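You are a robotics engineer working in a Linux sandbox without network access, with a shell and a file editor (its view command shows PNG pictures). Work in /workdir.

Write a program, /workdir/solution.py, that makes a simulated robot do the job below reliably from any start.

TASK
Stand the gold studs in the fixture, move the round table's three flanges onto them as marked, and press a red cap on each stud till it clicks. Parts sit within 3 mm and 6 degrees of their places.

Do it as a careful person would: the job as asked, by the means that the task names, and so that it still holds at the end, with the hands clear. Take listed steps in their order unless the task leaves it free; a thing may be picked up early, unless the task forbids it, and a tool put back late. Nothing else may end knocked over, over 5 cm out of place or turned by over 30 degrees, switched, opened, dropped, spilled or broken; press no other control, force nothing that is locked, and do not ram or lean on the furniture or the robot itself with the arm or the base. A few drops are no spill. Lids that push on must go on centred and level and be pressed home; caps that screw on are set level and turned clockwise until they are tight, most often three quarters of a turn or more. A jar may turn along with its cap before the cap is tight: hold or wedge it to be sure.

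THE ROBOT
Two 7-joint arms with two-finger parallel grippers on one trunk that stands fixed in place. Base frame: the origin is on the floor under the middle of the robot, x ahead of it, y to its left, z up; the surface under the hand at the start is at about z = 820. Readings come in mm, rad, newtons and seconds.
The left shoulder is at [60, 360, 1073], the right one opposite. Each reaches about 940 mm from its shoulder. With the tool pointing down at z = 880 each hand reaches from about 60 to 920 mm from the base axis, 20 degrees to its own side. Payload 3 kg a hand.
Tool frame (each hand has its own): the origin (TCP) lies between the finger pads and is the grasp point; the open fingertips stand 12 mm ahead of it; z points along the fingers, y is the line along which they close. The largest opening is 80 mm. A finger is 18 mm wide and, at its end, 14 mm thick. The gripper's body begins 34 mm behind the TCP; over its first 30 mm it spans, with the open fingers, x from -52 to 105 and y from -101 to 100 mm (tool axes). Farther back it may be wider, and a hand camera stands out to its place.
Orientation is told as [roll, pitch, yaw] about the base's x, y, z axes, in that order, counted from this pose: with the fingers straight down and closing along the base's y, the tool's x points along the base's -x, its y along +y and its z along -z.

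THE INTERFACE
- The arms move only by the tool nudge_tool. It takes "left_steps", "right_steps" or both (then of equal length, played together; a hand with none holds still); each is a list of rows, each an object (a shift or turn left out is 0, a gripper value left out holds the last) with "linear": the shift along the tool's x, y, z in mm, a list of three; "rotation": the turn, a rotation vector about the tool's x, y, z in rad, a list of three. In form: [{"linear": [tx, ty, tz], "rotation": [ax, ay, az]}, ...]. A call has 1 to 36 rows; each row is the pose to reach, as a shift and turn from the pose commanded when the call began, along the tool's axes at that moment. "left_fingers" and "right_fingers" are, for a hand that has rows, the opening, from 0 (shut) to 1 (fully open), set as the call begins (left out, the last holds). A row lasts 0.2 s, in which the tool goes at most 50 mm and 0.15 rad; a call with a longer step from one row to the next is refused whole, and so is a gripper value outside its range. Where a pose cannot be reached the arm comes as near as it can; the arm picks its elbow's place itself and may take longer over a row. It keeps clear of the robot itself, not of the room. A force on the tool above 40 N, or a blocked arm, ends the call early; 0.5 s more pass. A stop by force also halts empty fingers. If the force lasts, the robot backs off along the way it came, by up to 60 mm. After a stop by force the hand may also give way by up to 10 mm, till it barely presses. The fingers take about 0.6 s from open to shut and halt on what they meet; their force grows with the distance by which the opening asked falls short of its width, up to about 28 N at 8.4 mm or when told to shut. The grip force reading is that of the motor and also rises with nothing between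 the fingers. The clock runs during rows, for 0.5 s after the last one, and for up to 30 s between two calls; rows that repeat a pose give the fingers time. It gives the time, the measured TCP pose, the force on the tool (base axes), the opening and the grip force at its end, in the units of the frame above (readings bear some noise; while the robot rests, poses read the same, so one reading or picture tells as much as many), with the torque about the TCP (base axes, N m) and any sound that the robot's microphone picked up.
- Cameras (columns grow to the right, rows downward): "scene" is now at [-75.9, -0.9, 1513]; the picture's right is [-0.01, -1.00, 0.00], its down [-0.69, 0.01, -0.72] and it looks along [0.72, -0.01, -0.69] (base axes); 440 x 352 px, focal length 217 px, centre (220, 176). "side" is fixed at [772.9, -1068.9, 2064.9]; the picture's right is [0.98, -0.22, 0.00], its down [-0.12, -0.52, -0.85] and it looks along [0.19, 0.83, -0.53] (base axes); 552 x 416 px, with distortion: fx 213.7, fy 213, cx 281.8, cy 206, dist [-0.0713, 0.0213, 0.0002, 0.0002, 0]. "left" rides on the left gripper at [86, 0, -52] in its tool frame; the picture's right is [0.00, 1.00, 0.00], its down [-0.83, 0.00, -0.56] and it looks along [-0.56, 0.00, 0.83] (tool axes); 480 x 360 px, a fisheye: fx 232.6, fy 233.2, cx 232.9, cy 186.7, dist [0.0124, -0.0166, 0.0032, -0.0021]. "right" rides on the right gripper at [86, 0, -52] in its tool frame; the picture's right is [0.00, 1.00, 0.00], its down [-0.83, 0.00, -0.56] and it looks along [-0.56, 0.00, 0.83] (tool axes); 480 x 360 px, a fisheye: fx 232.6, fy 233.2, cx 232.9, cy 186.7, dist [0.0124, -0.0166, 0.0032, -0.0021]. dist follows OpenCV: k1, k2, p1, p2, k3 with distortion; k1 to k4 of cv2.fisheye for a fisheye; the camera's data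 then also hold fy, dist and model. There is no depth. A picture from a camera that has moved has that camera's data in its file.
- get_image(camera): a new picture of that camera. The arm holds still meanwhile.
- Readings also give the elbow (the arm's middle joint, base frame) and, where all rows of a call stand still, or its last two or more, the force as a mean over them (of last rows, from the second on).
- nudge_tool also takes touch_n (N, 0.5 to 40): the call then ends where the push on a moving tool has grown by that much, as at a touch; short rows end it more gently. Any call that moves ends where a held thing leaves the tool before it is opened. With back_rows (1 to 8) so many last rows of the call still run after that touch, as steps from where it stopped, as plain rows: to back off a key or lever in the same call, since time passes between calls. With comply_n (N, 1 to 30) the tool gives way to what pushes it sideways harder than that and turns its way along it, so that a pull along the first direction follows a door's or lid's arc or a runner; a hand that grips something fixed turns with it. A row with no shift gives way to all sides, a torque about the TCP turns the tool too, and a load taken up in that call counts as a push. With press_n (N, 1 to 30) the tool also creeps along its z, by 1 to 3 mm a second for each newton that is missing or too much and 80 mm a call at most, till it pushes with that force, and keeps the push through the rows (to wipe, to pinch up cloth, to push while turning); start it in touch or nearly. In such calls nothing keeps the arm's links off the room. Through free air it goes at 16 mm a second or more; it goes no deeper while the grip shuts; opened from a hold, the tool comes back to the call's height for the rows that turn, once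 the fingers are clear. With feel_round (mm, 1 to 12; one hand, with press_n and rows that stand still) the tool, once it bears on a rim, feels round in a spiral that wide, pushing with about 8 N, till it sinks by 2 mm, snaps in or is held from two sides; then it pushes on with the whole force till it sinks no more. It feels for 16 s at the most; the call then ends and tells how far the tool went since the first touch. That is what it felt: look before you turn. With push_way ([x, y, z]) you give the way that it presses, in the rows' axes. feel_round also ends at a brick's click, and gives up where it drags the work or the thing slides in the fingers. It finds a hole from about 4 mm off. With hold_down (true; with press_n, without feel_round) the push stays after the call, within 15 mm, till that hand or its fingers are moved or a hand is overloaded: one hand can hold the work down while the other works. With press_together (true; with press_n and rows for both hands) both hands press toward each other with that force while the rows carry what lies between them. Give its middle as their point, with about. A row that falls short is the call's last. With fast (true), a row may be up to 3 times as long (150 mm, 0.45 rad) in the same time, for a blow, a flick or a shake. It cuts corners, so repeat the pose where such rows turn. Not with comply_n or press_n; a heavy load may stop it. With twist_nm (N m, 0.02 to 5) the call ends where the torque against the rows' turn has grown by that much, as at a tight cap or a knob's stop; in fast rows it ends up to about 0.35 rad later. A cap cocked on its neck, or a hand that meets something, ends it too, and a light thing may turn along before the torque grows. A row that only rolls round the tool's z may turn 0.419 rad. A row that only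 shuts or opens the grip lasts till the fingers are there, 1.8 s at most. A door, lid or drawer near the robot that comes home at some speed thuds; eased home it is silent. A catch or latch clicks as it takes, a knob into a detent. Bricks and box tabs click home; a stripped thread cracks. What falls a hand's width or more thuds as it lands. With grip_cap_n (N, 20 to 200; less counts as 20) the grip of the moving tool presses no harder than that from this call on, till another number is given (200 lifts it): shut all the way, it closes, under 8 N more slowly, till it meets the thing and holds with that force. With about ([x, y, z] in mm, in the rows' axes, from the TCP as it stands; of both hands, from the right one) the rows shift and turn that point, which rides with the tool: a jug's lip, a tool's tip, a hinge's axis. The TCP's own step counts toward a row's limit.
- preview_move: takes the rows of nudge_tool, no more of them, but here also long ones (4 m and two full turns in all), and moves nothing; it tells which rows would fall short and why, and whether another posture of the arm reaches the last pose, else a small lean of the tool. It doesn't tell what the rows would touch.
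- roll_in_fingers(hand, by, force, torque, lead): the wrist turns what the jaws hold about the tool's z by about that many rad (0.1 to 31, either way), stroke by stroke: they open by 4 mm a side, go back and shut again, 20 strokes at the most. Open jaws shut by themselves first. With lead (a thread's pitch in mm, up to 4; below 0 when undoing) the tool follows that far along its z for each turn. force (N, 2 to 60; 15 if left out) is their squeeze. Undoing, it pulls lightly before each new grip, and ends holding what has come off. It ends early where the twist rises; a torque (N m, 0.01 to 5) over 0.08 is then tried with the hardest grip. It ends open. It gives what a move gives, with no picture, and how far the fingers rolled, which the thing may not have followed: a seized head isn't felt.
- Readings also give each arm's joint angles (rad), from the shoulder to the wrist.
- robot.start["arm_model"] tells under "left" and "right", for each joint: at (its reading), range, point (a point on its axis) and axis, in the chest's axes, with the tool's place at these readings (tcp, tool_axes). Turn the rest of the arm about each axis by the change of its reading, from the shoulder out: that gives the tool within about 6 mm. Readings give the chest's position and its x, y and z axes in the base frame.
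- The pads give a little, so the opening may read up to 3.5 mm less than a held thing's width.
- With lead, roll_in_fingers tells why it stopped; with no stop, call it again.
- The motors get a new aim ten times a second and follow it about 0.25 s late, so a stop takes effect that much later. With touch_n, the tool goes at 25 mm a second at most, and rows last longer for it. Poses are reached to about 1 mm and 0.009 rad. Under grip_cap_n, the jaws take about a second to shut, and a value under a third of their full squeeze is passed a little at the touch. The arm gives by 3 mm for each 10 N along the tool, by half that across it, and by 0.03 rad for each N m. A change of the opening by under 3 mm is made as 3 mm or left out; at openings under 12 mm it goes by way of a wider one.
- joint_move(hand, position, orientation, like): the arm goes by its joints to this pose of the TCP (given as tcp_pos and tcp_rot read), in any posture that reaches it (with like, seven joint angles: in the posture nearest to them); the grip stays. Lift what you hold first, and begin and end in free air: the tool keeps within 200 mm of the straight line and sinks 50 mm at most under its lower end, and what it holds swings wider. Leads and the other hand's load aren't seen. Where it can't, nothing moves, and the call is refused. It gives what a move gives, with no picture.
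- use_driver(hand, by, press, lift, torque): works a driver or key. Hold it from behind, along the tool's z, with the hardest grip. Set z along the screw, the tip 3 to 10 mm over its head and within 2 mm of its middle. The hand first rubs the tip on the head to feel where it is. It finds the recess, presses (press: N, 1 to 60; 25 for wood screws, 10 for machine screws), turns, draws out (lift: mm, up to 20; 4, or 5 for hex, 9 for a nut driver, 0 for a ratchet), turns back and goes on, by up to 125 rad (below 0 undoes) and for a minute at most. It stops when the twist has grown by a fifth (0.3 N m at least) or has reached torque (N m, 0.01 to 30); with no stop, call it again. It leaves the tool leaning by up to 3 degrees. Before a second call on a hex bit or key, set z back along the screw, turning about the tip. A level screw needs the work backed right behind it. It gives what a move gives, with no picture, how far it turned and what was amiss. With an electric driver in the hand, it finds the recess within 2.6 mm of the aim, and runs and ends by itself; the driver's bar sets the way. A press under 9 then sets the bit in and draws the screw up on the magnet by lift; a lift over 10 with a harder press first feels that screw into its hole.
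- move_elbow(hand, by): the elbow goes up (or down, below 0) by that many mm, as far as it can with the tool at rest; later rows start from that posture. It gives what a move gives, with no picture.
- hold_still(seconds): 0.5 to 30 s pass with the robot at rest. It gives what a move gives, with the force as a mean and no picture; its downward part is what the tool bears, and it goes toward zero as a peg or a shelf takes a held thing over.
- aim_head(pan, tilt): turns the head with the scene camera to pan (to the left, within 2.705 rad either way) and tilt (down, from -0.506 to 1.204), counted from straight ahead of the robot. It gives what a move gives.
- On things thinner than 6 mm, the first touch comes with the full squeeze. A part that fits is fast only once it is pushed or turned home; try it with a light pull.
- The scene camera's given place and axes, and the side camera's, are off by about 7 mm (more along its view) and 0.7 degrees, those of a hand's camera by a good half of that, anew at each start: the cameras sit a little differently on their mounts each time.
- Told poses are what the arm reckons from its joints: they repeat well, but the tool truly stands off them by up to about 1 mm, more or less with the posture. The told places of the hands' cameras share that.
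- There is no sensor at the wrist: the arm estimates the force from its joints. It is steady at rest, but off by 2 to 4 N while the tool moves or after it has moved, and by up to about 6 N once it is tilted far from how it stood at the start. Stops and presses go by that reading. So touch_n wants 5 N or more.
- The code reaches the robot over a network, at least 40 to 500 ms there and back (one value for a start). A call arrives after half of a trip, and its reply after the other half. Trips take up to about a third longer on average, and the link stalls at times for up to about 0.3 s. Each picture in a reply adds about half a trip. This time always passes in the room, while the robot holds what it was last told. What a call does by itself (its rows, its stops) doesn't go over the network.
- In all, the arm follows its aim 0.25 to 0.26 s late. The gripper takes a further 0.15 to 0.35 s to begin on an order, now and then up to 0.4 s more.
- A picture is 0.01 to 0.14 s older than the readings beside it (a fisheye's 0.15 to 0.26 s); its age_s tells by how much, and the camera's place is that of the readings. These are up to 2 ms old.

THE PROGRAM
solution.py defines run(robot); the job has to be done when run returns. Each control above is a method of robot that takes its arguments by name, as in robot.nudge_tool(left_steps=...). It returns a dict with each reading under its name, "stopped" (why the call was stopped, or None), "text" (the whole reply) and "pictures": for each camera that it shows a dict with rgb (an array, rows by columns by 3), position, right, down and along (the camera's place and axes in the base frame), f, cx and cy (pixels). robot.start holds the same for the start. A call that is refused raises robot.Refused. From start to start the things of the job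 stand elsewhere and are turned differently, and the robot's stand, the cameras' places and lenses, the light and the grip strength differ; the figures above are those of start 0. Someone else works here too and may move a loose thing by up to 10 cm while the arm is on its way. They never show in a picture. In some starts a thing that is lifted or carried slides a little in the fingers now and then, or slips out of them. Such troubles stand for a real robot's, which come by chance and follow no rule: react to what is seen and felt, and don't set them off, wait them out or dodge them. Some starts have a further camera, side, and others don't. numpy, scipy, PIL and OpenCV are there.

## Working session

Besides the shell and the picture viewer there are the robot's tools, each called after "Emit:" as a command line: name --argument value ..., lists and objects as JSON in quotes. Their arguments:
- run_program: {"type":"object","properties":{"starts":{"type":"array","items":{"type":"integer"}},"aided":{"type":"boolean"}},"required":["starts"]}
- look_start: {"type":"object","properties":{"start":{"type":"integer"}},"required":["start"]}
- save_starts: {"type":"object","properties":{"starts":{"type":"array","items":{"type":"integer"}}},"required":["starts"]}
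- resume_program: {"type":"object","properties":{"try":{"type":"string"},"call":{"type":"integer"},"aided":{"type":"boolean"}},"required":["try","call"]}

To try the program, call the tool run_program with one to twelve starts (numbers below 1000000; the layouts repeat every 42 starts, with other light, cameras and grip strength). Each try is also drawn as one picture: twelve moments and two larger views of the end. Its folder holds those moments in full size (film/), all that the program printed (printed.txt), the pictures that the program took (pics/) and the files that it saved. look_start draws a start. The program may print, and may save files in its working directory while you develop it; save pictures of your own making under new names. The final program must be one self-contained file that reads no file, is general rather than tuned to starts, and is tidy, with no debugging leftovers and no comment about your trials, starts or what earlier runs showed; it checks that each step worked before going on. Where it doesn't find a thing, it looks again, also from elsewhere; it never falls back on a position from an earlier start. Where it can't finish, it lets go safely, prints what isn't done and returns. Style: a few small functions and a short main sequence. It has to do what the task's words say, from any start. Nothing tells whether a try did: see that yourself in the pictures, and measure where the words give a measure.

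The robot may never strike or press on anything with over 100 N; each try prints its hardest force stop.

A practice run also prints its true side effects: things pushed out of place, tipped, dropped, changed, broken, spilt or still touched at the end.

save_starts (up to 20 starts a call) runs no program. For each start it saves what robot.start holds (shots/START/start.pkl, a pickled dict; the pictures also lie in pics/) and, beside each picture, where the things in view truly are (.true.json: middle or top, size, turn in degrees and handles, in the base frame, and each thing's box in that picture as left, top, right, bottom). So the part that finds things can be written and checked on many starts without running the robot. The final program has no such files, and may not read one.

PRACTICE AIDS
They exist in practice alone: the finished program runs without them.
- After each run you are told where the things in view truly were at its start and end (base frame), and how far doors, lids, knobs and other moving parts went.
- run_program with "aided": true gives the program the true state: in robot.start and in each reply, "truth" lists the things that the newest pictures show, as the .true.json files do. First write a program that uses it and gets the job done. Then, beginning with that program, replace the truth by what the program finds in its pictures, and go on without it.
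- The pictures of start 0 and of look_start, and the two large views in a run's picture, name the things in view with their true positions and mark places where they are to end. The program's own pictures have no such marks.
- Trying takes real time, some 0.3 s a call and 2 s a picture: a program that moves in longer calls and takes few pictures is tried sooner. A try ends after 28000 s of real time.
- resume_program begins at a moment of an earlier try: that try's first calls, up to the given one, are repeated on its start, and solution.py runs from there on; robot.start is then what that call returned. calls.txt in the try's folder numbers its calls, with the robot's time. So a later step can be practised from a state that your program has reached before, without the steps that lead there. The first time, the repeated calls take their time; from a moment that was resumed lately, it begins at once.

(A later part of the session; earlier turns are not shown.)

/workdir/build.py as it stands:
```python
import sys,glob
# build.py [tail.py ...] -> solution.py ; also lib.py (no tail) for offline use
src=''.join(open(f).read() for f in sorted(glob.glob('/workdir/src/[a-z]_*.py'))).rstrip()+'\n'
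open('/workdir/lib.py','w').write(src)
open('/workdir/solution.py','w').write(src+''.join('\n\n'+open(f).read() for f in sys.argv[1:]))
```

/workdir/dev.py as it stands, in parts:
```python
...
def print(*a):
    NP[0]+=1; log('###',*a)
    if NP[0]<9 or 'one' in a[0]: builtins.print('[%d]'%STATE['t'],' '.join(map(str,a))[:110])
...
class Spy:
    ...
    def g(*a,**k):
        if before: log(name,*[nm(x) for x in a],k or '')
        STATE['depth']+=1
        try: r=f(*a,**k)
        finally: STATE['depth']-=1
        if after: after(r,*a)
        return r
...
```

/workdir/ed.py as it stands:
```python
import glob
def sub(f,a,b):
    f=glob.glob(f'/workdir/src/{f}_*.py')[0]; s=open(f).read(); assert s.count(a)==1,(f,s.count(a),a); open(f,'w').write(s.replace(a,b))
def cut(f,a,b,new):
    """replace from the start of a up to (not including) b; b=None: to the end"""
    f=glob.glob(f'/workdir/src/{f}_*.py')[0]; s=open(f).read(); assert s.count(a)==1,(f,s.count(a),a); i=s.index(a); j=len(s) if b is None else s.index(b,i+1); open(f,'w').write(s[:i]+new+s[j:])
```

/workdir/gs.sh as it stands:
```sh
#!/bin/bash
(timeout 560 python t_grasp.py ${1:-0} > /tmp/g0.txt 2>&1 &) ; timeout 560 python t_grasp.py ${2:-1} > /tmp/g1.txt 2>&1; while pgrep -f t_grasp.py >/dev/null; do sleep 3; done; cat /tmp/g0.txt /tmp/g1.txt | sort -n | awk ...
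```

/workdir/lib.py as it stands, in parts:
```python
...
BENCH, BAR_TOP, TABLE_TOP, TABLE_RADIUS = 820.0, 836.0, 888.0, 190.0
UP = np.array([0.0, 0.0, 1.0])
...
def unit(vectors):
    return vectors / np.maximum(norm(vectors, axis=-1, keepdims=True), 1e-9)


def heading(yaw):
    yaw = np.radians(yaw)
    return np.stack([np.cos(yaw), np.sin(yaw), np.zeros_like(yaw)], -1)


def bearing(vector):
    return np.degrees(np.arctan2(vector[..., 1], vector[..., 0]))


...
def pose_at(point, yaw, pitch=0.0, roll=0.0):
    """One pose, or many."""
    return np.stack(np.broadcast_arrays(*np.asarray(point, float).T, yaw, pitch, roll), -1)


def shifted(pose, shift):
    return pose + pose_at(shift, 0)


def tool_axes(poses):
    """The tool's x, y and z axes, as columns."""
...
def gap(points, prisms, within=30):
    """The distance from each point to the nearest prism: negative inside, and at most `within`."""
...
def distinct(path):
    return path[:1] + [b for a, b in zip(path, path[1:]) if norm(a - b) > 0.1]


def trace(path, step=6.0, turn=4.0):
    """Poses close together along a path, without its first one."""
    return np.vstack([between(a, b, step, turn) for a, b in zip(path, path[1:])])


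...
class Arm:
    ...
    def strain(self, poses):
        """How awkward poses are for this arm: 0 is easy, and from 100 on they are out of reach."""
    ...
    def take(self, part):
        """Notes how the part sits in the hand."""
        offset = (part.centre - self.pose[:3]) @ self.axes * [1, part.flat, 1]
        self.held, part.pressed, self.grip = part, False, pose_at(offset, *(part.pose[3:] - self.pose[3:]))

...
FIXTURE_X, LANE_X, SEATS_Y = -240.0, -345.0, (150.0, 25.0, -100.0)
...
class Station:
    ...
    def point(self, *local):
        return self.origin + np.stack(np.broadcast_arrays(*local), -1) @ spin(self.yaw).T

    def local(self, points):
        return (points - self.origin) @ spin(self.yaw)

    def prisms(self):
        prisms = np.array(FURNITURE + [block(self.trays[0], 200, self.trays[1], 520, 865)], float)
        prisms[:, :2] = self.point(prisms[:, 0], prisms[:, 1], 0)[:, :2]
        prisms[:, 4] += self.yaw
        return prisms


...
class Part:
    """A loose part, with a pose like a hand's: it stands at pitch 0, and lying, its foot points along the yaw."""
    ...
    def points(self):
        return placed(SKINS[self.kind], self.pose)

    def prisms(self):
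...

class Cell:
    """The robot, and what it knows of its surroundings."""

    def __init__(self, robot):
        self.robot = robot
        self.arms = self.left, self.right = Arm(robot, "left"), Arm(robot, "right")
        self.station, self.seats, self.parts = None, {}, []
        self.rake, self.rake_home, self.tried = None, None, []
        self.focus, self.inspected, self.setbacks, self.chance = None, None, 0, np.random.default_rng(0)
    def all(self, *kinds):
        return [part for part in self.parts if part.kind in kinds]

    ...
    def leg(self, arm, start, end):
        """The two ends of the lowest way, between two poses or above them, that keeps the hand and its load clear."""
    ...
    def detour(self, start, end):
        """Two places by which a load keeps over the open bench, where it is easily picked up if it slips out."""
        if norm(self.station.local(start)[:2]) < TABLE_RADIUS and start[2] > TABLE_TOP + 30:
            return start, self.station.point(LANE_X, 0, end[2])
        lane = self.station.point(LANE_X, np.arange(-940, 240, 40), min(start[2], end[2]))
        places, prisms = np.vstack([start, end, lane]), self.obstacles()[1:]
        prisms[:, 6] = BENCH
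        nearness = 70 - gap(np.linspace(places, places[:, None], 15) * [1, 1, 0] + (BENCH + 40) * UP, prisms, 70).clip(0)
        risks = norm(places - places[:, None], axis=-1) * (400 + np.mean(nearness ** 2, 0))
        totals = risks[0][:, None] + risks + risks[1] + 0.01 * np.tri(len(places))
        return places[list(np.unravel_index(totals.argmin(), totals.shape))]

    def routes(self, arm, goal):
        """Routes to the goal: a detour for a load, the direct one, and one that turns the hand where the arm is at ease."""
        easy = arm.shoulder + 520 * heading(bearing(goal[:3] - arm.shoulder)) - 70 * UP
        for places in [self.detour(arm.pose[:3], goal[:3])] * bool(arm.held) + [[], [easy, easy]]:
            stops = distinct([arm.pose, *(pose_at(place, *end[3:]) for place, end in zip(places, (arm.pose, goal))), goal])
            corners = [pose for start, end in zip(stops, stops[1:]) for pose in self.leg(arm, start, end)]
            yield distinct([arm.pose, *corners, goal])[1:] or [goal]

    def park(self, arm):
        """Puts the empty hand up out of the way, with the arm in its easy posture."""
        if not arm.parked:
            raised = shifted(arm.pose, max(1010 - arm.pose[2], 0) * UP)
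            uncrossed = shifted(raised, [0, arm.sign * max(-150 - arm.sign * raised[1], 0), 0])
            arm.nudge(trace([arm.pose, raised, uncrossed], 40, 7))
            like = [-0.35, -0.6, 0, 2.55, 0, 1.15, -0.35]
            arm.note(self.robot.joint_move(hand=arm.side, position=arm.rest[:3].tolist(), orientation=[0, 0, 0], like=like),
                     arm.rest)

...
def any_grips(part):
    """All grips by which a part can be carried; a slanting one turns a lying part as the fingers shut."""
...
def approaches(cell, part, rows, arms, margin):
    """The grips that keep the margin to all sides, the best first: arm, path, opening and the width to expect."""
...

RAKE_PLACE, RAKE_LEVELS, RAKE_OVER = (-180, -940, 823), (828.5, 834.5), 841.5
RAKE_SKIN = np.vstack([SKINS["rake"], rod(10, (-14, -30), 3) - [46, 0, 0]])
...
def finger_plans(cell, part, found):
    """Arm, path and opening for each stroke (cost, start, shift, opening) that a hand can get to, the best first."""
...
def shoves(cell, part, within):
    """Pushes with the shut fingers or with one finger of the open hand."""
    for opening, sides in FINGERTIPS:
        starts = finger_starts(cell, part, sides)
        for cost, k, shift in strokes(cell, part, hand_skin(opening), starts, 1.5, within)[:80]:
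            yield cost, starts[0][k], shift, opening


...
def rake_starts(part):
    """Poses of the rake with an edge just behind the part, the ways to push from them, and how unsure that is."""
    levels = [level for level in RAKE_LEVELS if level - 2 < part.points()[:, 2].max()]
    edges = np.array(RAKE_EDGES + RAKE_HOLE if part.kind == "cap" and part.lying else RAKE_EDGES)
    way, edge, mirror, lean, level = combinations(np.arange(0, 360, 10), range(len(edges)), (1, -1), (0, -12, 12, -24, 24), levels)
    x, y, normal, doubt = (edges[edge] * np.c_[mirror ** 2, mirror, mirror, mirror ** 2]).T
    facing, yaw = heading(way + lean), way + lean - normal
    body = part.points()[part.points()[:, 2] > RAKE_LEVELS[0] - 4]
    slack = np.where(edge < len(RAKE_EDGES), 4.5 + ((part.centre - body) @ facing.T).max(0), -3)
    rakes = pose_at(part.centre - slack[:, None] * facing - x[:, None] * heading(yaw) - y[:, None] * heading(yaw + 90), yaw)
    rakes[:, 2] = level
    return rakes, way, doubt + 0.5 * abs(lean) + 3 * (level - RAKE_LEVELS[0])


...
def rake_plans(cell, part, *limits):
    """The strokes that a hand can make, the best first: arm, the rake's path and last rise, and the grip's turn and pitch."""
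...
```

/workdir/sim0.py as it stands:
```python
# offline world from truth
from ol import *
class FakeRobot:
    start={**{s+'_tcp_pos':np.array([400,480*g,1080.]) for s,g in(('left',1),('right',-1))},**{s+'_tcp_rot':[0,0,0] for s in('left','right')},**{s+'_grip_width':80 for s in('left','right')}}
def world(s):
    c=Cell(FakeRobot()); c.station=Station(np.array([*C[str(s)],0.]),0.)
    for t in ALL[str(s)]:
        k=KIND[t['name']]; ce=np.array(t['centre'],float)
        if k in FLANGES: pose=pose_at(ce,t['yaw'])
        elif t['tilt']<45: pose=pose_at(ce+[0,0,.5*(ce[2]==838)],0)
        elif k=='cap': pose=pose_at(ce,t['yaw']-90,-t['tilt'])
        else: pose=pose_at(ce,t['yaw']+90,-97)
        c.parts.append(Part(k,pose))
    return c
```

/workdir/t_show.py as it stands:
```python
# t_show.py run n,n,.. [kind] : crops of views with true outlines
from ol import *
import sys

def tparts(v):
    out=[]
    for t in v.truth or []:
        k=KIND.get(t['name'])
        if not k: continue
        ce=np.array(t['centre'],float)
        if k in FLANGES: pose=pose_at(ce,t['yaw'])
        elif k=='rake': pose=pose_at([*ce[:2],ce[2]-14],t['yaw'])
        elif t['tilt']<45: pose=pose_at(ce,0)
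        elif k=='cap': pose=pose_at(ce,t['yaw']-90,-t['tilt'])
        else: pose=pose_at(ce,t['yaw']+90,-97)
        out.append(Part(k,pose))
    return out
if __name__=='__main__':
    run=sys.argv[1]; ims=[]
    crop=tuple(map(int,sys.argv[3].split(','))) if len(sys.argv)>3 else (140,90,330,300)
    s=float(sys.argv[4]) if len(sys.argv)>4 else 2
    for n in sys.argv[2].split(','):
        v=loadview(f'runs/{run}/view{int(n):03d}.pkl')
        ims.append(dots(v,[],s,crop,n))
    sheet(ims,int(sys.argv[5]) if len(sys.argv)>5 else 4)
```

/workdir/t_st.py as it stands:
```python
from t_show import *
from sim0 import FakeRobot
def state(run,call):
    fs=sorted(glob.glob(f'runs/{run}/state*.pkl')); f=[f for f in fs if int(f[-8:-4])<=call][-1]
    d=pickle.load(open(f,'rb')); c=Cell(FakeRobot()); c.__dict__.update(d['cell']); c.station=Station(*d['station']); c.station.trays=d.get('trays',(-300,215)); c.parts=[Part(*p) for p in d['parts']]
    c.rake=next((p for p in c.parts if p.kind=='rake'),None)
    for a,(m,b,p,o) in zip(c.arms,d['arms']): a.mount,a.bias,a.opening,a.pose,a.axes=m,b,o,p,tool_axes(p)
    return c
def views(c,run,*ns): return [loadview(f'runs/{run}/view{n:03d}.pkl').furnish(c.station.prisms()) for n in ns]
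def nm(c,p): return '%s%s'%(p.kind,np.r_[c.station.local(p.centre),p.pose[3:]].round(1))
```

```bash
cd /workdir; nproc; time ./gs.sh
```

```text
2
0 1s m1.4 capL(-212,-168) 
2 28s shove capL(-83,-229)>(-83,-193) o80; R5 stud(-146,-46)>(-146,-137) 23s 
3 11s R5H capL(-160,-50)>(-160,-117); R5 stud(-102,-90)>(-102,-173) 1s 
4 11s R5 stud(-144,-24)>(-121,-153) 8s 
6 5s R5 capL(-123,-92)>(-123,-151) 2s 
7 4s R5 stud(-95,-99)>(-81,-172) 1s 
8 3s R5 stud(-101,-93)>(-101,-168) 1s 
9 8s R5 stud(-157,-9)>(-186,42) 3s 
10 5s shove studL(-187,-157)>(-174,-141) o80 1s 
12 23s shove capL(-90,-254)>(-72,-302) o80; R5 capL(-138,-106)>(-144,-140); R5 stud(-97,-141)>(-85,-173); R5 capL(-169,18)>(-186,39) 3s 
14 35s R5 stud(-125,-74)>(-125,-149); shovea studL(-88,-266)>(-75,-299) o80; m-2.2 capL(-163,-176) 
15 9s R5 stud(-91,-148)>(-79,-180) 3s 
16 8s shove capL(-93,-223)>(-93,-187) o80; R5 stud(-129,-77)>(-140,-142) 2s 
17 7s shove studL(-94,-215)>(-94,-179) p-16 o80; R5H capL(-117,-142)>(-144,-142) 2s 
18 9s shove studL(-93,-212)>(-93,-188) o80; R5 stud(-138,-87)>(-148,-145) 2s 
19 10s R5H capL(-129,-134)>(-141,-141); R5 stud(-108,-69)>(-108,-160) 1s 
20 4s R5H capL(-133,-119)>(-139,-136) 2s 
21 10s R5 stud(-132,-82)>(-120,-147); R5 stud(-124,-32)>(-124,-155) 3s 
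22 11s shovea capL(-92,-248)>(-90,-251) o80; shove capL(-90,-251)>(-72,-300) o80 2s 
23 20s R5 stud(-160,-35)>(-160,-134) 17s 
24 5s shove studL(-93,-217)>(-93,-181) p-16 o80; R5 stud(-133,-68)>(-133,-143) 2s 
25 4s shove studL(-100,-215)>(-100,-179) o80 2s 
26 13s R5H capL(-131,-139)>(-145,-144); R5 capL(-150,-66)>(-187,-20) 3s 
27 5s m1.4 capL(-91,-274) ; R5 stud(-147,-59)>(-147,-142) 2s 
30 9s R5 stud(-115,-113)>(-115,-164); R5 stud(-110,-56)>(-110,-163) 1s 
31 7s m1.4 studL(-165,-324) ; m1.4 capL(-85,-198) ; R5 stud(-105,-122)>(-105,-173) 2s 
33 3s m1.4 capL(-180,-156) 
35 5s R5H capL(-118,-114)>(-144,-136) 2s 
36 6s m1.4 studL(-89,-267) ; R5 capL(-140,-52)>(-140,-143) 3s 
38 5s shove capL(-88,-212)>(-88,-188) o0; R5 stud(-121,-89)>(-121,-156) 2s 
40 12s R5 capL(-122,-121)>(-122,-156); R5 stud(-87,-121)>(-95,-171); R5 stud(-115,-38)>(-115,-161) 2s 
41 13s R5H capL(-145,-98)>(-156,-130); R5a stud(-89,-107)>(-68,-162); m1.4 stud(-68,-162) 
real	3m23.432s
user	2m3.622s
sys	0m2.648s
```

```bash
cd /workdir; cat > t_x.py <<'E'
from t_st import *
import time
rng=np.random.default_rng(int(sys.argv[1]))
for n in range(14):
    c=state(['035_start187','035_start170','035_start191'][n%3],[650,750,700][n%3]); p=c.all('blue')[0]; c.tried=[]
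    while True:
        p.pose=pose_at(c.station.point(rng.uniform(-185,-140),rng.uniform(-130,150),823),rng.uniform(0,180))
        if gap(p.points(),c.station.prisms()[1:]).min()>0.5 and 170<norm(c.station.local(p.centre)[:2])<215: break
    out=[nm(c,p)]; t=time.time()
    for k in range(5):
        a=next(((m,a) for m in (2.4,1.4,0.3) for a in islice(approaches(c,p,any_grips(p),c.arms,m),1)),None)
        if a: out.append('TIDY %.1f p%d w%d'%(a[0],a[1][1][-1][4],a[1][3])); break
        o=next(finger_plans(c,p,shoves(c,p,999)),None)
        if not o:
            out.append('-2.2' if next(approaches(c,p,any_grips(p),c.arms,-2.2),None) else 'STUCK'); break
        d=(o[1][-1]-o[1][-2])[:3]; c.tried.append(o[1][-2]); p.pose=shifted(p.pose,d-min(6,norm(d))*unit(d)); out.append('>%s'%c.station.local(p.centre)[:2].round())
    print(*out,'%.0fs'%(time.time()-t),flush=True)
E
python t_x.py 1 > /tmp/a.txt & python t_x.py 2; wait; cat /tmp/a.txt
```

```text
blue[-165.5   57.4  823.    76.1    0.     0. ] STUCK 1s
blue[-156.5  140.9  823.   123.     0.     0. ] TIDY 2.4 p12 w17 1s
blue[-167.4  -77.6  823.    62.3    0.     0. ] STUCK 3s
blue[-165.3  119.8  823.   110.5    0.     0. ] TIDY 2.4 p17 w17 0s
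blue[-141.7 -113.4  823.    37.6    0.     0. ] STUCK 1s
blue[-144.4  112.8  823.   142.9    0.     0. ] STUCK 1s
blue[-141.5 -117.7  823.   158.9    0.     0. ] STUCK 1s
blue[-153.8  119.6  823.    43.4    0.     0. ] >[-149.  128.] >[-152.  133.] TIDY 1.4 p12 w40 3s
blue[-166.   -47.3  823.   117.2    0.     0. ] STUCK 1s
blue[-141.7 -126.1  823.   142.1    0.     0. ] STUCK 2s
blue[-152.2  124.3  823.    48.7    0.     0. ] >[-155.  129.] >[-154.  135.] >[-157.  141.] >[-159.  146.] >[-157.  156.] 8s
blue[-151.5 -118.2  823.   125.9    0.     0. ] -2.2 1s
blue[-144.8  137.8  823.    30.6    0.     0. ] TIDY 0.3 p22 w40 0s
blue[-140.5  139.8  823.   177.8    0.     0. ] TIDY 1.4 p17 w22 0s
blue[-164.6  -92.5  823.    72.6    0.     0. ] STUCK 4s
blue[-161.8  -97.6  823.   112.2    0.     0. ] STUCK 2s
blue[-146.2  115.4  823.    84.9    0.     0. ] STUCK 2s
blue[-152.6  104.   823.    50.7    0.     0. ] STUCK 1s
blue[-147.8  117.9  823.   118.9    0.     0. ] STUCK 2s
blue[-147.6 -112.4  823.   148.6    0.     0. ] STUCK 1s
blue[-153.9  -80.   823.    71.3    0.     0. ] STUCK 1s
blue[-153.6  -94.   823.    67.7    0.     0. ] STUCK 2s
blue[-166.1   56.2  823.    82.1    0.     0. ] STUCK 1s
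blue[-158.6  105.1  823.   130.8    0.     0. ] STUCK 3s
blue[-162.2   89.8  823.    53.1    0.     0. ] STUCK 1s
blue[-146.9  -95.2  823.   132.     0.     0. ] STUCK 1s
blue[-168.8   49.6  823.    68.6    0.     0. ] STUCK 1s
blue[-144.3 -125.3  823.    54.6    0.     0. ] STUCK 6s
```

```bash
cd /workdir; python - <<'E'
from ed import *
sub('j','''    levels = [level for level in RAKE_LEVELS if level - 2 < part.points()[:, 2].max()]
''','''    levels = [level for level in (RAKE_LOW, *RAKE_LEVELS)[not part.flat:] if level - 2 < part.points()[:, 2].max()]
''')
sub('j','RAKE_PLACE, RAKE_LEVELS, RAKE_OVER = (-180, -940, 823), (828.5, 834.5), 841.5','RAKE_PLACE, RAKE_LOW, RAKE_LEVELS, RAKE_OVER = (-180, -940, 823), 824.3, (828.5, 834.5), 841.5')
s=open('t_x.py').read()
s=s.replace('''        o=next(finger_plans(c,p,shoves(c,p,999)),None)
        if not o:
''','''        o=next(finger_plans(c,p,shoves(c,p,999)),None)
        if not o:
            o=next(rake_plans(c,p,999),None); out.append('R')
        if not o:
''').replace("c.tried=[]","c.tried=[]; c.rake=Part('rake',pose_at([0,0,823],0))").replace('range(14)','range(9)')
open('t_x.py','w').write(s)
E
python build.py dev.py; timeout 500 python t_x.py 1 > /tmp/a.txt & timeout 500 python t_x.py 2; wait; cat /tmp/a.txt
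```

```text
blue[-165.5   57.4  823.    76.1    0.     0. ] R STUCK 3s
blue[-156.5  140.9  823.   123.     0.     0. ] TIDY 2.4 p12 w17 1s
blue[-167.4  -77.6  823.    62.3    0.     0. ] R STUCK 4s
blue[-165.3  119.8  823.   110.5    0.     0. ] TIDY 2.4 p17 w17 0s
blue[-141.7 -113.4  823.    37.6    0.     0. ] R >[-152. -113.] R STUCK 9s
blue[-144.4  112.8  823.   142.9    0.     0. ] R >[-154.  111.] R STUCK 8s
blue[-141.5 -117.7  823.   158.9    0.     0. ] R >[-147. -117.] R STUCK 5s
blue[-153.8  119.6  823.    43.4    0.     0. ] >[-149.  128.] >[-152.  133.] TIDY 1.4 p12 w40 3s
blue[-166.   -47.3  823.   117.2    0.     0. ] R STUCK 3s
blue[-164.6  -92.5  823.    72.6    0.     0. ] R STUCK 5s
blue[-161.8  -97.6  823.   112.2    0.     0. ] R STUCK 3s
blue[-146.2  115.4  823.    84.9    0.     0. ] R >[-156.  115.] >[-158.  121.] R -2.2 7s
blue[-152.6  104.   823.    50.7    0.     0. ] R >[-159.  105.] R STUCK 5s
blue[-147.8  117.9  823.   118.9    0.     0. ] R STUCK 3s
blue[-147.6 -112.4  823.   148.6    0.     0. ] R STUCK 2s
blue[-153.9  -80.   823.    71.3    0.     0. ] R STUCK 3s
blue[-153.6  -94.   823.    67.7    0.     0. ] R STUCK 5s
blue[-166.1   56.2  823.    82.1    0.     0. ] R STUCK 3s
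```

```bash
cd /workdir; python - <<'E'
from ed import *
sub('j','(RAKE_LOW, *RAKE_LEVELS)[not part.flat:]','RAKE_LEVELS')
sub('j','RAKE_PLACE, RAKE_LOW, RAKE_LEVELS, RAKE_OVER = (-180, -940, 823), 824.3, (828.5, 834.5), 841.5','RAKE_PLACE, RAKE_LEVELS, RAKE_OVER = (-180, -940, 823), (828.5, 834.5), 841.5')
sub('f','''        """Two places by which a load keeps over the open bench, where it is easily picked up if it slips out."""
        if norm(self.station.local(start)[:2]) < TABLE_RADIUS and start[2] > TABLE_TOP + 30:
            return start, self.station.point(LANE_X, 0, end[2])
''','''        """Places by which a load keeps away from the narrow gaps, in which it could not be picked up if it fell."""
        if norm(self.station.local(start)[:2]) < TABLE_RADIUS and start[2] > TABLE_TOP + 30:
            return self.station.point(*np.transpose(TABLE_EXIT), [start[2], start[2], start[2], end[2]])
''')
cut('f','    def routes(','    def park(','''    def routes(self, arm, goal):
        """Routes to the goal: detours for a load, the direct one, and one that turns the hand where the arm is at ease."""
        easy = arm.shoulder + 520 * heading(bearing(goal[:3] - arm.shoulder)) - 70 * UP
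        detour = self.detour(arm.pose[:3], goal[:3]) if arm.held else []
        for places, turn in [(detour, k) for k in range(len(detour) - 1, 0, -1)] + [([], 0), ([easy, easy], 1)]:
            stops = [pose_at(place, *(arm.pose if k < turn else goal)[3:]) for k, place in enumerate(places)]
            stops = distinct([arm.pose, *stops, goal])
            corners = [pose for start, end in zip(stops, stops[1:]) for pose in self.leg(arm, start, end)]
            yield distinct([arm.pose, *corners, goal])[1:] or [goal]

''')
sub('f','''class Cell:''','''TABLE_EXIT = ((-60, 60), (-165, 165), (-315, 150), (LANE_X, 130))


class Cell:''')
E
python build.py dev.py
cat > t_x.py <<'E'
from t_st import *
c=state('035_start186',684); p=c.all('brass')[0]; print(nm(c,p))
arm,path,o,w=next(approaches(c,p,any_grips(p),c.arms,2.4)); g=path[-1]
arm.pose,arm.axes,arm.width=g,tool_axes(g),15; c.parts.remove(p); arm.take(p); arm.pose=path[1]
goal=pose_at(c.station.point(-430,320,880),-60,g[4])
for r in c.routes(arm,goal): print([np.r_[c.station.local(q[:3]),q[3:5]].round().astype(int).tolist() for q in r],'strain %.0f'%arm.strain(trace([arm.pose,*r])).max())
E
python t_x.py
```

```text
brass[  66.9 -111.9  891.5  128.2    0.     0. ]
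[[-60, 60, 941, -190, 45], [-165, 165, 941, -190, 45], [-315, 150, 941, -190, 45], [-345, 130, 941, -60, 45], [-345, 130, 904, -60, 45], [-430, 320, 904, -60, 45], [-430, 320, 880, -60, 45]] strain 205
[[-60, 60, 941, -190, 45], [-165, 165, 941, -190, 45], [-315, 150, 941, -60, 45], [-345, 130, 941, -60, 45], [-345, 130, 904, -60, 45], [-430, 320, 904, -60, 45], [-430, 320, 880, -60, 45]] strain 128
[[-60, 60, 941, -190, 45], [-165, 165, 941, -60, 45], [-315, 150, 941, -60, 45], [-345, 130, 941, -60, 45], [-345, 130, 904, -60, 45], [-430, 320, 904, -60, 45], [-430, 320, 880, -60, 45]] strain 77
[[-430, 320, 941, -60, 45], [-430, 320, 880, -60, 45]] strain 27
[[-339, 365, 1003, -190, 45], [-339, 365, 1003, -60, 45], [-430, 320, 880, -60, 45]] strain 191
```

```bash
cd /workdir; python - <<'E'
from ed import *
sub('f','''[(detour, k) for k in range(len(detour) - 1, 0, -1)]''','''[(detour, k) for k in (len(detour) - 1, 0, 1)[:len(detour)]]''')
E
python build.py dev.py; python t_x.py
```

```text
brass[  66.9 -111.9  891.5  128.2    0.     0. ]
[[-60, 60, 941, -190, 45], [-165, 165, 941, -190, 45], [-315, 150, 941, -190, 45], [-345, 130, 941, -60, 45], [-345, 130, 904, -60, 45], [-430, 320, 904, -60, 45], [-430, 320, 880, -60, 45]] strain 205
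[[52, -80, 1001, -190, 45], [-60, 60, 1001, -60, 45], [-60, 60, 941, -60, 45], [-165, 165, 941, -60, 45], [-315, 150, 941, -60, 45], [-345, 130, 941, -60, 45], [-345, 130, 904, -60, 45], [-430, 320, 904, -60, 45], [-430, 320, 880, -60, 45]] strain 208
[[-60, 60, 941, -190, 45], [-165, 165, 941, -60, 45], [-315, 150, 941, -60, 45], [-345, 130, 941, -60, 45], [-345, 130, 904, -60, 45], [-430, 320, 904, -60, 45], [-430, 320, 880, -60, 45]] strain 77
[[-430, 320, 941, -60, 45], [-430, 320, 880, -60, 45]] strain 27
[[-339, 365, 1003, -190, 45], [-339, 365, 1003, -60, 45], [-430, 320, 880, -60, 45]] strain 191
```

Emit:
run_program --starts '[170,175,186,187,191,210,211,215,220,237,245,246]' --aided true

```text
start 170: the program ran to its end; ended at 1944 s after 1211 calls; force stops 1, the hardest at 40 N; side effects: none; picture: runs/036_start170/film.png
truly, at the start (base frame, mm): gold stud middle [570.0, -202.0, 838.0], turned -170.0 degrees; gold stud middle [669.0, 329.0, 838.0], turned -155.0 degrees; gold stud middle [524.0, 99.0, 838.0], turned 66.0 degrees; gold stud middle [636.0, -129.0, 838.0], turned -163.0 degrees; gold stud middle [552.0, 108.0, 827.0], turned -100.0 degrees; gold stud middle [578.0, -163.0, 838.0], turned -85.0 degrees; brass flange middle [887.0, 291.0, 893.0], turned -96.0 degrees; copper flange middle [847.0, 529.0, 891.0], turned -172.0 degrees; blue flange middle [723.0, 369.0, 894.0], turned -11.0 degrees; red thread cap middle [522.0, -121.0, 827.0], turned -171.0 degrees; red thread cap middle [605.0, 313.0, 831.0], turned 6.0 degrees; red thread cap middle [552.0, 197.0, 827.0], turned -131.0 degrees; red thread cap middle [732.0, 146.0, 830.0], turned 46.0 degrees; red thread cap middle [534.0, 147.0, 827.0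], turned -57.0 degrees; red thread cap middle [678.0, -183.0, 827.0], turned 22.0 degrees; stud middle [699.0, -39.0, 841.0], turned 88.0 degrees
truly, at the end (base frame, mm): gold stud middle [575.0, 354.0, 851.0], turned -64.0 degrees; gold stud middle [576.0, 479.0, 851.0], turned 98.0 degrees; gold stud middle [575.0, 446.0, 851.0], turned -103.0 degrees; gold stud middle [576.0, 229.0, 851.0], turned 13.0 degrees; brass flange middle [575.0, 526.0, 839.0], turned -90.0 degrees; copper flange middle [575.0, 399.0, 839.0], turned 90.0 degrees; blue flange middle [576.0, 275.0, 839.0], turned -89.0 degrees; red thread cap middle [575.0, 354.0, 860.0], turned -15.0 degrees; red thread cap middle [576.0, 229.0, 860.0], turned 75.0 degrees; red thread cap middle [575.0, 321.0, 860.0], turned 15.0 degrees; red thread cap middle [575.0, 446.0, 860.0], turned 45.0 degrees; red thread cap middle [576.0, 479.0, 860.0], turned -135.0 degrees; bare studded flange middle [633.0, -566.0, 837.0], turned -103.0 degrees; index card middle [600.0, -715.0, 820.0], turned -88.0 degrees; brass nut middle [722.0, -496.0, 830.0], turned -87.0 degrees; studded test flange middle [720.0, -450.0, 837.0], turned -87.0 degrees
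truly, parts that move: round table power switch turns from 0 (shut) to 90 (open) degrees: 0 at the start, 0 to 0 on the way, 0 at the end; small round table turns from 0 (shut) to 360 (open) degrees: -0 at the start, -0 to -0 on the way, 0 at the end; round table index button slides from 0 (shut) to 4 (open) mm: -0 at the start, -0 to -0 on the way, -0 at the end; upper bench drawer slides from 0 (shut) to 360 (open) mm: 0 at the start, 0 to 0 on the way, 0 at the end; first press button slides from 0 (shut) to 4 (open) mm: -0 at the start, -0 to -0 on the way, -0 at the end; scale pan slides from 0 (shut) to 8 (open) mm: -0 at the start, -0 to -0 on the way, -0 at the end; scale tare button slides from 0 (shut) to 4 (open) mm: -0 at the start, -0 to -0 on the way, -0 at the end; scale power button slides from 0 (shut) to 4 (open) mm: -0 at the start, -0 to -0 on the way, -0 at the end
[760] Setback: a rake has slipped out
[931] Setback: a rake has slipped out
[1010] Setback: a stud has slipped out
[1035] Setback: a stud has slipped out
[1097] Setback: a stud has slipped out
[1523] Setback: the fingers missed a blue
[1782] Setback: a cap does not go over its stud; it may be upside down
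[1944] Done.

start 175: the program ran to its end; ended at 1473 s after 781 calls; force stops 0; side effects: studded flange was pushed out of place; picture: runs/036_start175/film.png
truly, at the start (base frame, mm): gold stud middle [705.0, 193.0, 838.0], turned -71.0 degrees; gold stud middle [770.0, 176.0, 838.0], turned -179.0 degrees; gold stud middle [654.0, -313.0, 838.0], turned -93.0 degrees; gold stud middle [605.0, 70.0, 838.0], turned 132.0 degrees; gold stud middle [652.0, -185.0, 843.0], turned -90.0 degrees; gold stud middle [601.0, -315.0, 838.0], turned 39.0 degrees; brass flange middle [877.0, 152.0, 894.0], turned -83.0 degrees; copper flange middle [878.0, 375.0, 893.0], turned 93.0 degrees; blue flange middle [737.0, 275.0, 891.0], turned -90.0 degrees; red thread cap middle [749.0, -287.0, 827.0], turned -2.0 degrees; red thread cap middle [543.0, -62.0, 827.0], turned -7.0 degrees; red thread cap middle [750.0, -220.0, 827.0], turned 105.0 degrees; red thread cap middle [582.0, 30.0, 827.0], turned 61.0 degrees; red thread cap middle [706.0, -214.0, 827.0], turned -134.0 degrees; red thread cap middle [641.0, -261.0, 827.0], turned 88.0 degrees; round table index button middle [681.0, -9.0, 865.0], slid to -0.0 (shut 0.0, open 4.0)
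truly, at the end (base frame, mm): gold stud middle [436.0, 149.0, 838.0], turned -125.0 degrees; gold stud middle [841.0, 95.0, 838.0], turned -155.0 degrees; gold stud middle [435.0, -93.0, 838.0], turned -93.0 degrees; gold stud middle [435.0, 105.0, 838.0], turned 142.0 degrees; gold stud middle [652.0, -185.0, 843.0], turned -90.0 degrees; gold stud middle [435.0, -137.0, 838.0], turned 39.0 degrees; brass flange middle [877.0, 152.0, 894.0], turned -83.0 degrees; copper flange middle [878.0, 375.0, 893.0], turned 93.0 degrees; blue flange middle [737.0, 275.0, 891.0], turned -90.0 degrees; red thread cap middle [481.0, -276.0, 832.0], turned 75.0 degrees; red thread cap middle [435.0, -47.0, 832.0], turned 84.0 degrees; red thread cap middle [436.0, -181.0, 832.0], turned 15.0 degrees; red thread cap middle [434.0, 62.0, 832.0], turned 135.0 degrees; red thread cap middle [437.0, -225.0, 832.0], turned 15.0 degrees; red thread cap middle [434.0, 14.0, 832.0], turned -122.0 degrees; bare studded flange middle [580.0, -397.0, 837.0], turned -102.0 degrees
truly, parts that move: round table index button slides from 0 (shut) to 4 (open) mm: -0 at the start, -0 to -0 on the way, -0 at the end; round table power switch turns from 0 (shut) to 90 (open) degrees: 0 at the start, 0 to 0 on the way, 0 at the end; small round table turns from 0 (shut) to 360 (open) degrees: 0 at the start, 0 to 0 on the way, 0 at the end; gauge plunger slides from 0 (shut) to 70 (open) mm: 0 at the start, 0 to 0 on the way, 0 at the end; upper bench drawer slides from 0 (shut) to 360 (open) mm: 0 at the start, 0 to 0 on the way, 0 at the end; scale power button slides from 0 (shut) to 4 (open) mm: -0 at the start, -0 to -0 on the way, -0 at the end; first press button slides from 0 (shut) to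 4 (open) mm: -0 at the start, -0 to -0 on the way, -0 at the end; scale pan slides from 0 (shut) to 8 (open) mm: -0 at the start, -0 to -0 on the way, -0 at the end
[359] Setback: a cap has slipped out
[719] Setback: a rake has slipped out
[1098] Setback: a stud is out of reach
[1137] Setback: a stud is out of reach
[1175] Setback: a stud is out of reach
[1214] Setback: a stud is out of reach
[1253] Setback: a stud is out of reach
[1290] Setback: a stud is out of reach
[1472] Not done: 1 brass flange not in place, 1 copper flange not in place, 1 blue flange not in place, 6 stud not in

start 186: the program ran to its end; ended at 1595 s after 1031 calls; force stops 0; side effects: none; picture: runs/036_start186/film.png
truly, at the start (base frame, mm): gold stud middle [772.0, -89.0, 838.0], turned -34.0 degrees; gold stud middle [580.0, 33.0, 838.0], turned -72.0 degrees; gold stud middle [727.0, 138.0, 838.0], turned 28.0 degrees; gold stud middle [674.0, -377.0, 838.0], turned -82.0 degrees; gold stud middle [737.0, -357.0, 838.0], turned 104.0 degrees; brass flange middle [930.0, 115.0, 893.0], turned 130.0 degrees; copper flange middle [910.0, 333.0, 894.0], turned 86.0 degrees; blue flange middle [737.0, 225.0, 891.0], turned -90.0 degrees; red thread cap middle [634.0, -346.0, 827.0], turned 69.0 degrees; red thread cap middle [587.0, -328.0, 827.0], turned -78.0 degrees; red thread cap middle [695.0, -197.0, 827.0], turned -20.0 degrees; red thread cap middle [697.0, -340.0, 827.0], turned -105.0 degrees; red thread cap middle [621.0, -76.0, 827.0], turned -37.0 degrees; red thread cap middle [646.0, -216.0, 835.0], turned 88.0 degrees; round table power switch middle [681.0, 2.0, 872.0], turned to 0.0 degrees (shut 0.0, open 90.0); round table index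 button middle [681.0, -59.0, 865.0], slid to -0.0 (shut 0.0, open 4.0)
truly, at the end (base frame, mm): gold stud middle [625.0, 204.0, 851.0], turned 27.0 degrees; gold stud middle [625.0, 296.0, 851.0], turned -105.0 degrees; gold stud middle [625.0, 79.0, 851.0], turned -18.0 degrees; gold stud middle [625.0, 329.0, 851.0], turned 75.0 degrees; brass flange middle [625.0, 376.0, 839.0], turned 89.0 degrees; copper flange middle [625.0, 251.0, 839.0], turned 90.0 degrees; blue flange middle [625.0, 126.0, 839.0], turned -91.0 degrees; red thread cap middle [625.0, 329.0, 860.0], turned 170.0 degrees; red thread cap middle [625.0, 171.0, 860.0], turned 165.0 degrees; red thread cap middle [625.0, 296.0, 860.0], turned 16.0 degrees; red thread cap middle [625.0, 79.0, 860.0], turned -14.0 degrees; red thread cap middle [625.0, 204.0, 860.0], turned 46.0 degrees; zinc-plated flange middle [677.0, 565.0, 839.0], turned 168.0 degrees; blackened flange middle [677.0, 565.0, 833.0], turned 78.0 degrees; green tray middle [677.0, 565.0, 840.0], turned -102.0 degrees; bare studded flange middle [686.0, -715.0, 837.0], turned -97.0 degrees
truly, parts that move: round table power switch turns from 0 (shut) to 90 (open) degrees: 0 at the start, 0 to 0 on the way, 0 at the end; round table index button slides from 0 (shut) to 4 (open) mm: -0 at the start, -0 to -0 on the way, -0 at the end; small round table turns from 0 (shut) to 360 (open) degrees: 0 at the start, 0 to 0 on the way, -0 at the end; scale tare button slides from 0 (shut) to 4 (open) mm: -0 at the start, -0 to -0 on the way, -0 at the end; upper bench drawer slides from 0 (shut) to 360 (open) mm: 0 at the start, 0 to 0 on the way, 0 at the end; lower bench drawer slides from 0 (shut) to 360 (open) mm: 0 at the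 start, 0 to 0 on the way, 0 at the end; gauge plunger slides from 0 (shut) to 70 (open) mm: 0 at the start, 0 to 0 on the way, 0 at the end; scale power button slides from 0 (shut) to 4 (open) mm: -0 at the start, -0 to -0 on the way, -0 at the end
[343] Setback: the fingers missed a cap
[1160] Setback: a brass has slipped out
[1594] Done.

start 187: the program ran to its end; ended at 1746 s after 1087 calls; force stops 2, the hardest at 40 N; side effects: none; picture: runs/036_start187/film.png
truly, at the start (base frame, mm): gold stud middle [489.0, -202.0, 838.0], turned 70.0 degrees; gold stud middle [507.0, 43.0, 827.0], turned -66.0 degrees; gold stud middle [506.0, 104.0, 838.0], turned -15.0 degrees; gold stud middle [633.0, -245.0, 838.0], turned 80.0 degrees; gold stud middle [619.0, -195.0, 838.0], turned -176.0 degrees; gold stud middle [657.0, 256.0, 838.0], turned -76.0 degrees; brass flange middle [824.0, 244.0, 893.0], turned 113.0 degrees; copper flange middle [812.0, 414.0, 894.0], turned -4.0 degrees; blue flange middle [667.0, 368.0, 891.0], turned 78.0 degrees; red thread cap middle [636.0, 191.0, 827.0], turned 173.0 degrees; red thread cap middle [680.0, 13.0, 827.0], turned 109.0 degrees; red thread cap middle [535.0, -278.0, 827.0], turned 75.0 degrees; red thread cap middle [556.0, -230.0, 827.0], turned 47.0 degrees; red thread cap middle [605.0, -5.0, 827.0], turned -14.0 degrees; red thread cap middle [562.0, -68.0, 835.0], turned 118.0 degrees; round table power switch middle [581.0, 102.0, 872.0], turned to 0.0 degrees (shut 0.0, open 90.0)
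truly, at the end (base frame, mm): gold stud middle [525.0, 429.0, 851.0], turned 101.0 degrees; gold stud middle [525.0, 304.0, 851.0], turned -107.0 degrees; gold stud middle [525.0, 270.0, 851.0], turned 46.0 degrees; gold stud middle [524.0, 396.0, 851.0], turned 79.0 degrees; gold stud middle [525.0, 178.0, 851.0], turned -77.0 degrees; brass flange middle [525.0, 476.0, 839.0], turned 90.0 degrees; copper flange middle [525.0, 351.0, 839.0], turned -90.0 degrees; blue flange middle [525.0, 225.0, 839.0], turned -89.0 degrees; red thread cap middle [525.0, 178.0, 860.0], turned -47.0 degrees; red thread cap middle [525.0, 270.0, 860.0], turned 16.0 degrees; red thread cap middle [525.0, 429.0, 860.0], turned -16.0 degrees; red thread cap middle [525.0, 304.0, 860.0], turned 43.0 degrees; red thread cap middle [524.0, 396.0, 860.0], turned 75.0 degrees; bare studded flange middle [584.0, -615.0, 837.0], turned -99.0 degrees; zinc-plated flange middle [536.0, 687.0, 839.0], turned -175.0 degrees; blackened flange middle [536.0, 687.0, 833.0], turned 95.0 degrees
truly, parts that move: round table power switch turns from 0 (shut) to 90 (open) degrees: 0 at the start, 0 to 0 on the way, 0 at the end; small round table turns from 0 (shut) to 360 (open) degrees: 0 at the start, 0 to 0 on the way, -0 at the end; round table index button slides from 0 (shut) to 4 (open) mm: -0 at the start, -0 to -0 on the way, -0 at the end; gauge plunger slides from 0 (shut) to 70 (open) mm: 0 at the start, 0 to 0 on the way, 0 at the end; upper bench drawer slides from 0 (shut) to 360 (open) mm: 0 at the start, 0 to 0 on the way, 0 at the end; arbor press ram slides from 0 (shut) to 42 (open) mm: 0 at the start, 0 to 0 on the way, 0 at the end; scale pan slides from 0 (shut) to 8 (open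) mm: -0 at the start, -0 to -0 on the way, -0 at the end; first press button slides from 0 (shut) to 4 (open) mm: -0 at the start, -0 to -0 on the way, -0 at the end
[135] Setback: a cap is not where it was
[1254] Setback: a copper is not where it was
[1745] Done.

start 191: the program ran to its end; ended at 1746 s after 952 calls; force stops 1, the hardest at 40 N; side effects: none; picture: runs/036_start191/film.png
truly, at the start (base frame, mm): gold stud middle [755.0, 240.0, 838.0], turned -179.0 degrees; gold stud middle [642.0, 101.0, 838.0], turned -69.0 degrees; gold stud middle [702.0, -131.0, 843.0], turned -90.0 degrees; gold stud middle [669.0, -43.0, 838.0], turned -73.0 degrees; gold stud middle [643.0, -271.0, 838.0], turned 23.0 degrees; gold stud middle [773.0, -205.0, 838.0], turned -71.0 degrees; brass flange middle [940.0, 185.0, 894.0], turned -15.0 degrees; copper flange middle [915.0, 403.0, 891.0], turned 180.0 degrees; blue flange middle [772.0, 302.0, 894.0], turned -64.0 degrees; red thread cap middle [647.0, 42.0, 827.0], turned 167.0 degrees; red thread cap middle [686.0, -250.0, 827.0], turned 107.0 degrees; red thread cap middle [784.0, -263.0, 827.0], turned 180.0 degrees; red thread cap middle [749.0, -257.0, 827.0], turned 102.0 degrees; red thread cap middle [738.0, -100.0, 827.0], turned 179.0 degrees; red thread cap middle [649.0, -1.0, 827.0], turned -86.0 degrees; round table power switch middle [731.0, 52.0, 872.0], turned to 0.0 degrees (shut 0.0, open 90.0)
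truly, at the end (base frame, mm): gold stud middle [676.0, 254.0, 851.0], turned -120.0 degrees; gold stud middle [675.0, 345.0, 851.0], turned -59.0 degrees; gold stud middle [676.0, 221.0, 851.0], turned -30.0 degrees; gold stud middle [676.0, 379.0, 851.0], turned -44.0 degrees; gold stud middle [675.0, 129.0, 851.0], turned -55.0 degrees; brass flange middle [676.0, 425.0, 839.0], turned -90.0 degrees; copper flange middle [675.0, 300.0, 839.0], turned 90.0 degrees; blue flange middle [675.0, 175.0, 839.0], turned -90.0 degrees; red thread cap middle [675.0, 129.0, 860.0], turned 165.0 degrees; red thread cap middle [675.0, 345.0, 860.0], turned 134.0 degrees; red thread cap middle [676.0, 379.0, 860.0], turned 16.0 degrees; red thread cap middle [676.0, 254.0, 860.0], turned 76.0 degrees; red thread cap middle [676.0, 221.0, 860.0], turned -166.0 degrees; zinc-plated flange middle [738.0, 633.0, 839.0], turned -174.0 degrees; blackened flange middle [738.0, 633.0, 833.0], turned 96.0 degrees; green tray middle [738.0, 633.0, 840.0], turned -84.0 degrees
truly, parts that move: round table power switch turns from 0 (shut) to 90 (open) degrees: 0 at the start, 0 to 0 on the way, 0 at the end; small round table turns from 0 (shut) to 360 (open) degrees: -0 at the start, -0 to -0 on the way, -0 at the end; round table index button slides from 0 (shut) to 4 (open) mm: -0 at the start, -0 to -0 on the way, -0 at the end; upper bench drawer slides from 0 (shut) to 360 (open) mm: 0 at the start, 0 to 0 on the way, 0 at the end; gauge plunger slides from 0 (shut) to 70 (open) mm: 0 at the start, 0 to 0 on the way, 0 at the end; first press button slides from 0 (shut) to 4 (open) mm: -0 at the start, -0 to -0 on the way, -0 at the end; mode switch turns from 0 (shut) to 90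 (open) degrees: -0 at the start, -0 to -0 on the way, -0 at the end; arbor press ram slides from 0 (shut) to 42 (open) mm: 0 at the start, 0 to 0 on the way, 0 at the end
[873] Setback: a stud was out of the left hand's reach
[1257] Setback: a copper has slipped out
[1745] Done.

start 210: the program ran to its end; ended at 1564 s after 999 calls; force stops 1, the hardest at 40 N; side effects: none; picture: runs/036_start210/film.png
truly, at the start (base frame, mm): gold stud middle [634.0, 267.0, 827.0], turned 91.0 degrees; gold stud middle [651.0, 218.0, 838.0], turned -99.0 degrees; gold stud middle [547.0, 35.0, 838.0], turned -56.0 degrees; gold stud middle [574.0, -15.0, 838.0], turned 151.0 degrees; gold stud middle [655.0, -261.0, 838.0], turned -24.0 degrees; gold stud middle [725.0, 21.0, 838.0], turned 55.0 degrees; brass flange middle [748.0, 196.0, 893.0], turned 13.0 degrees; copper flange middle [832.0, 358.0, 894.0], turned 16.0 degrees; blue flange middle [684.0, 345.0, 894.0], turned 73.0 degrees; red thread cap middle [672.0, -205.0, 827.0], turned 176.0 degrees; red thread cap middle [603.0, 107.0, 831.0], turned -93.0 degrees; red thread cap middle [713.0, -65.0, 827.0], turned 29.0 degrees; red thread cap middle [703.0, -210.0, 827.0], turned -155.0 degrees; red thread cap middle [726.0, 90.0, 827.0], turned 67.0 degrees; red thread cap middle [550.0, -325.0, 827.0], turned 144.0 degrees; stud middle [699.0, -139.0, 841.0], turned 88.0 degrees
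truly, at the end (base frame, mm): gold stud middle [576.0, 221.0, 851.0], turned 14.0 degrees; gold stud middle [575.0, 129.0, 851.0], turned 134.0 degrees; gold stud middle [574.0, 346.0, 851.0], turned -55.0 degrees; gold stud middle [576.0, 379.0, 851.0], turned -178.0 degrees; gold stud middle [575.0, 254.0, 851.0], turned 114.0 degrees; brass flange middle [575.0, 425.0, 839.0], turned -90.0 degrees; copper flange middle [575.0, 300.0, 839.0], turned 90.0 degrees; blue flange middle [575.0, 175.0, 839.0], turned 90.0 degrees; red thread cap middle [576.0, 379.0, 860.0], turned 121.0 degrees; red thread cap middle [575.0, 129.0, 860.0], turned 164.0 degrees; red thread cap middle [575.0, 254.0, 860.0], turned 149.0 degrees; red thread cap middle [574.0, 346.0, 860.0], turned 166.0 degrees; red thread cap middle [576.0, 221.0, 860.0], turned 14.0 degrees; zinc-plated flange middle [634.0, 619.0, 839.0], turned 167.0 degrees; blackened flange middle [634.0, 619.0, 833.0], turned 77.0 degrees; green tray middle [634.0, 619.0, 840.0], turned -103.0 degrees
truly, parts that move: round table power switch turns from 0 (shut) to 90 (open) degrees: 0 at the start, 0 to 0 on the way, 0 at the end; small round table turns from 0 (shut) to 360 (open) degrees: 0 at the start, 0 to 0 on the way, -0 at the end; round table index button slides from 0 (shut) to 4 (open) mm: -0 at the start, -0 to -0 on the way, -0 at the end; gauge plunger slides from 0 (shut) to 70 (open) mm: 0 at the start, 0 to 0 on the way, 0 at the end; upper bench drawer slides from 0 (shut) to 360 (open) mm: 0 at the start, 0 to 0 on the way, 0 at the end; scale power button slides from 0 (shut) to 4 (open) mm: -0 at the start, -0 to -0 on the way, -0 at the end; scale pan slides from 0 (shut) to 8 (open)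 mm: -0 at the start, -0 to -0 on the way, -0 at the end; scale tare button slides from 0 (shut) to 4 (open) mm: -0 at the start, -0 to -0 on the way, -0 at the end
[730] Setback: a cap has slipped out
[1176] Setback: the copper flange does not go over its studs
[1251] Setback: the fingers missed a copper
[1563] Done.

start 211: the program ran to its end; ended at 1461 s after 921 calls; force stops 1, the hardest at 40 N; side effects: none; picture: runs/036_start211/film.png
truly, at the start (base frame, mm): gold stud middle [582.0, -169.0, 838.0], turned 82.0 degrees; gold stud middle [527.0, 11.0, 838.0], turned -134.0 degrees; gold stud middle [578.0, 127.0, 827.0], turned 101.0 degrees; gold stud middle [527.0, -58.0, 838.0], turned 72.0 degrees; gold stud middle [624.0, -305.0, 838.0], turned -58.0 degrees; gold stud middle [496.0, -369.0, 838.0], turned 11.0 degrees; brass flange middle [727.0, 142.0, 894.0], turned 107.0 degrees; copper flange middle [791.0, 349.0, 894.0], turned -159.0 degrees; blue flange middle [646.0, 269.0, 894.0], turned 175.0 degrees; red thread cap middle [462.0, -154.0, 827.0], turned 21.0 degrees; red thread cap middle [592.0, -264.0, 827.0], turned -84.0 degrees; red thread cap middle [652.0, -102.0, 827.0], turned -19.0 degrees; red thread cap middle [498.0, -172.0, 835.0], turned 179.0 degrees; red thread cap middle [609.0, -120.0, 827.0], turned -102.0 degrees; red thread cap middle [540.0, -335.0, 827.0], turned 121.0 degrees; gauge plunger middle [853.0, -365.0, 1027.0], slid to 0.0 (shut 0.0, open 70.0)
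truly, at the end (base frame, mm): gold stud middle [525.0, 170.0, 851.0], turned -75.0 degrees; gold stud middle [525.0, 296.0, 851.0], turned -119.0 degrees; gold stud middle [526.0, 329.0, 851.0], turned 13.0 degrees; brass flange middle [525.0, 375.0, 839.0], turned 91.0 degrees; copper flange middle [525.0, 250.0, 839.0], turned 90.0 degrees; blue flange middle [525.0, 125.0, 839.0], turned 90.0 degrees; red thread cap middle [526.0, 329.0, 860.0], turned 43.0 degrees; red thread cap middle [525.0, 78.0, 860.0], turned -105.0 degrees; red thread cap middle [525.0, 170.0, 860.0], turned 38.0 degrees; red thread cap middle [525.0, 296.0, 860.0], turned 19.0 degrees; red thread cap middle [525.0, 204.0, 860.0], turned -164.0 degrees; zinc-plated flange middle [558.0, 575.0, 839.0], turned 180.0 degrees; blackened flange middle [558.0, 575.0, 833.0], turned 90.0 degrees; green tray middle [558.0, 575.0, 840.0], turned -90.0 degrees; brass nut middle [667.0, -554.0, 830.0], turned -87.0 degrees; hole gauge middle [690.0, -460.0, 835.0], turned -90.0 degrees
truly, parts that move: gauge plunger slides from 0 (shut) to 70 (open) mm: 0 at the start, 0 to 0 on the way, 0 at the end; small round table turns from 0 (shut) to 360 (open) degrees: 0 at the start, 0 to 0 on the way, -0 at the end; round table power switch turns from 0 (shut) to 90 (open) degrees: 0 at the start, 0 to 0 on the way, 0 at the end; round table index button slides from 0 (shut) to 4 (open) mm: -0 at the start, -0 to -0 on the way, -0 at the end; upper bench drawer slides from 0 (shut) to 360 (open) mm: 0 at the start, 0 to 0 on the way, 0 at the end; scale pan slides from 0 (shut) to 8 (open) mm: -0 at the start, -0 to -0 on the way, -0 at the end
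[1221] Setback: a cap was out of the left hand's reach
[1460] Done.

start 215: the program ran to its end; ended at 1522 s after 1060 calls; force stops 0; side effects: none; picture: runs/036_start215/film.png
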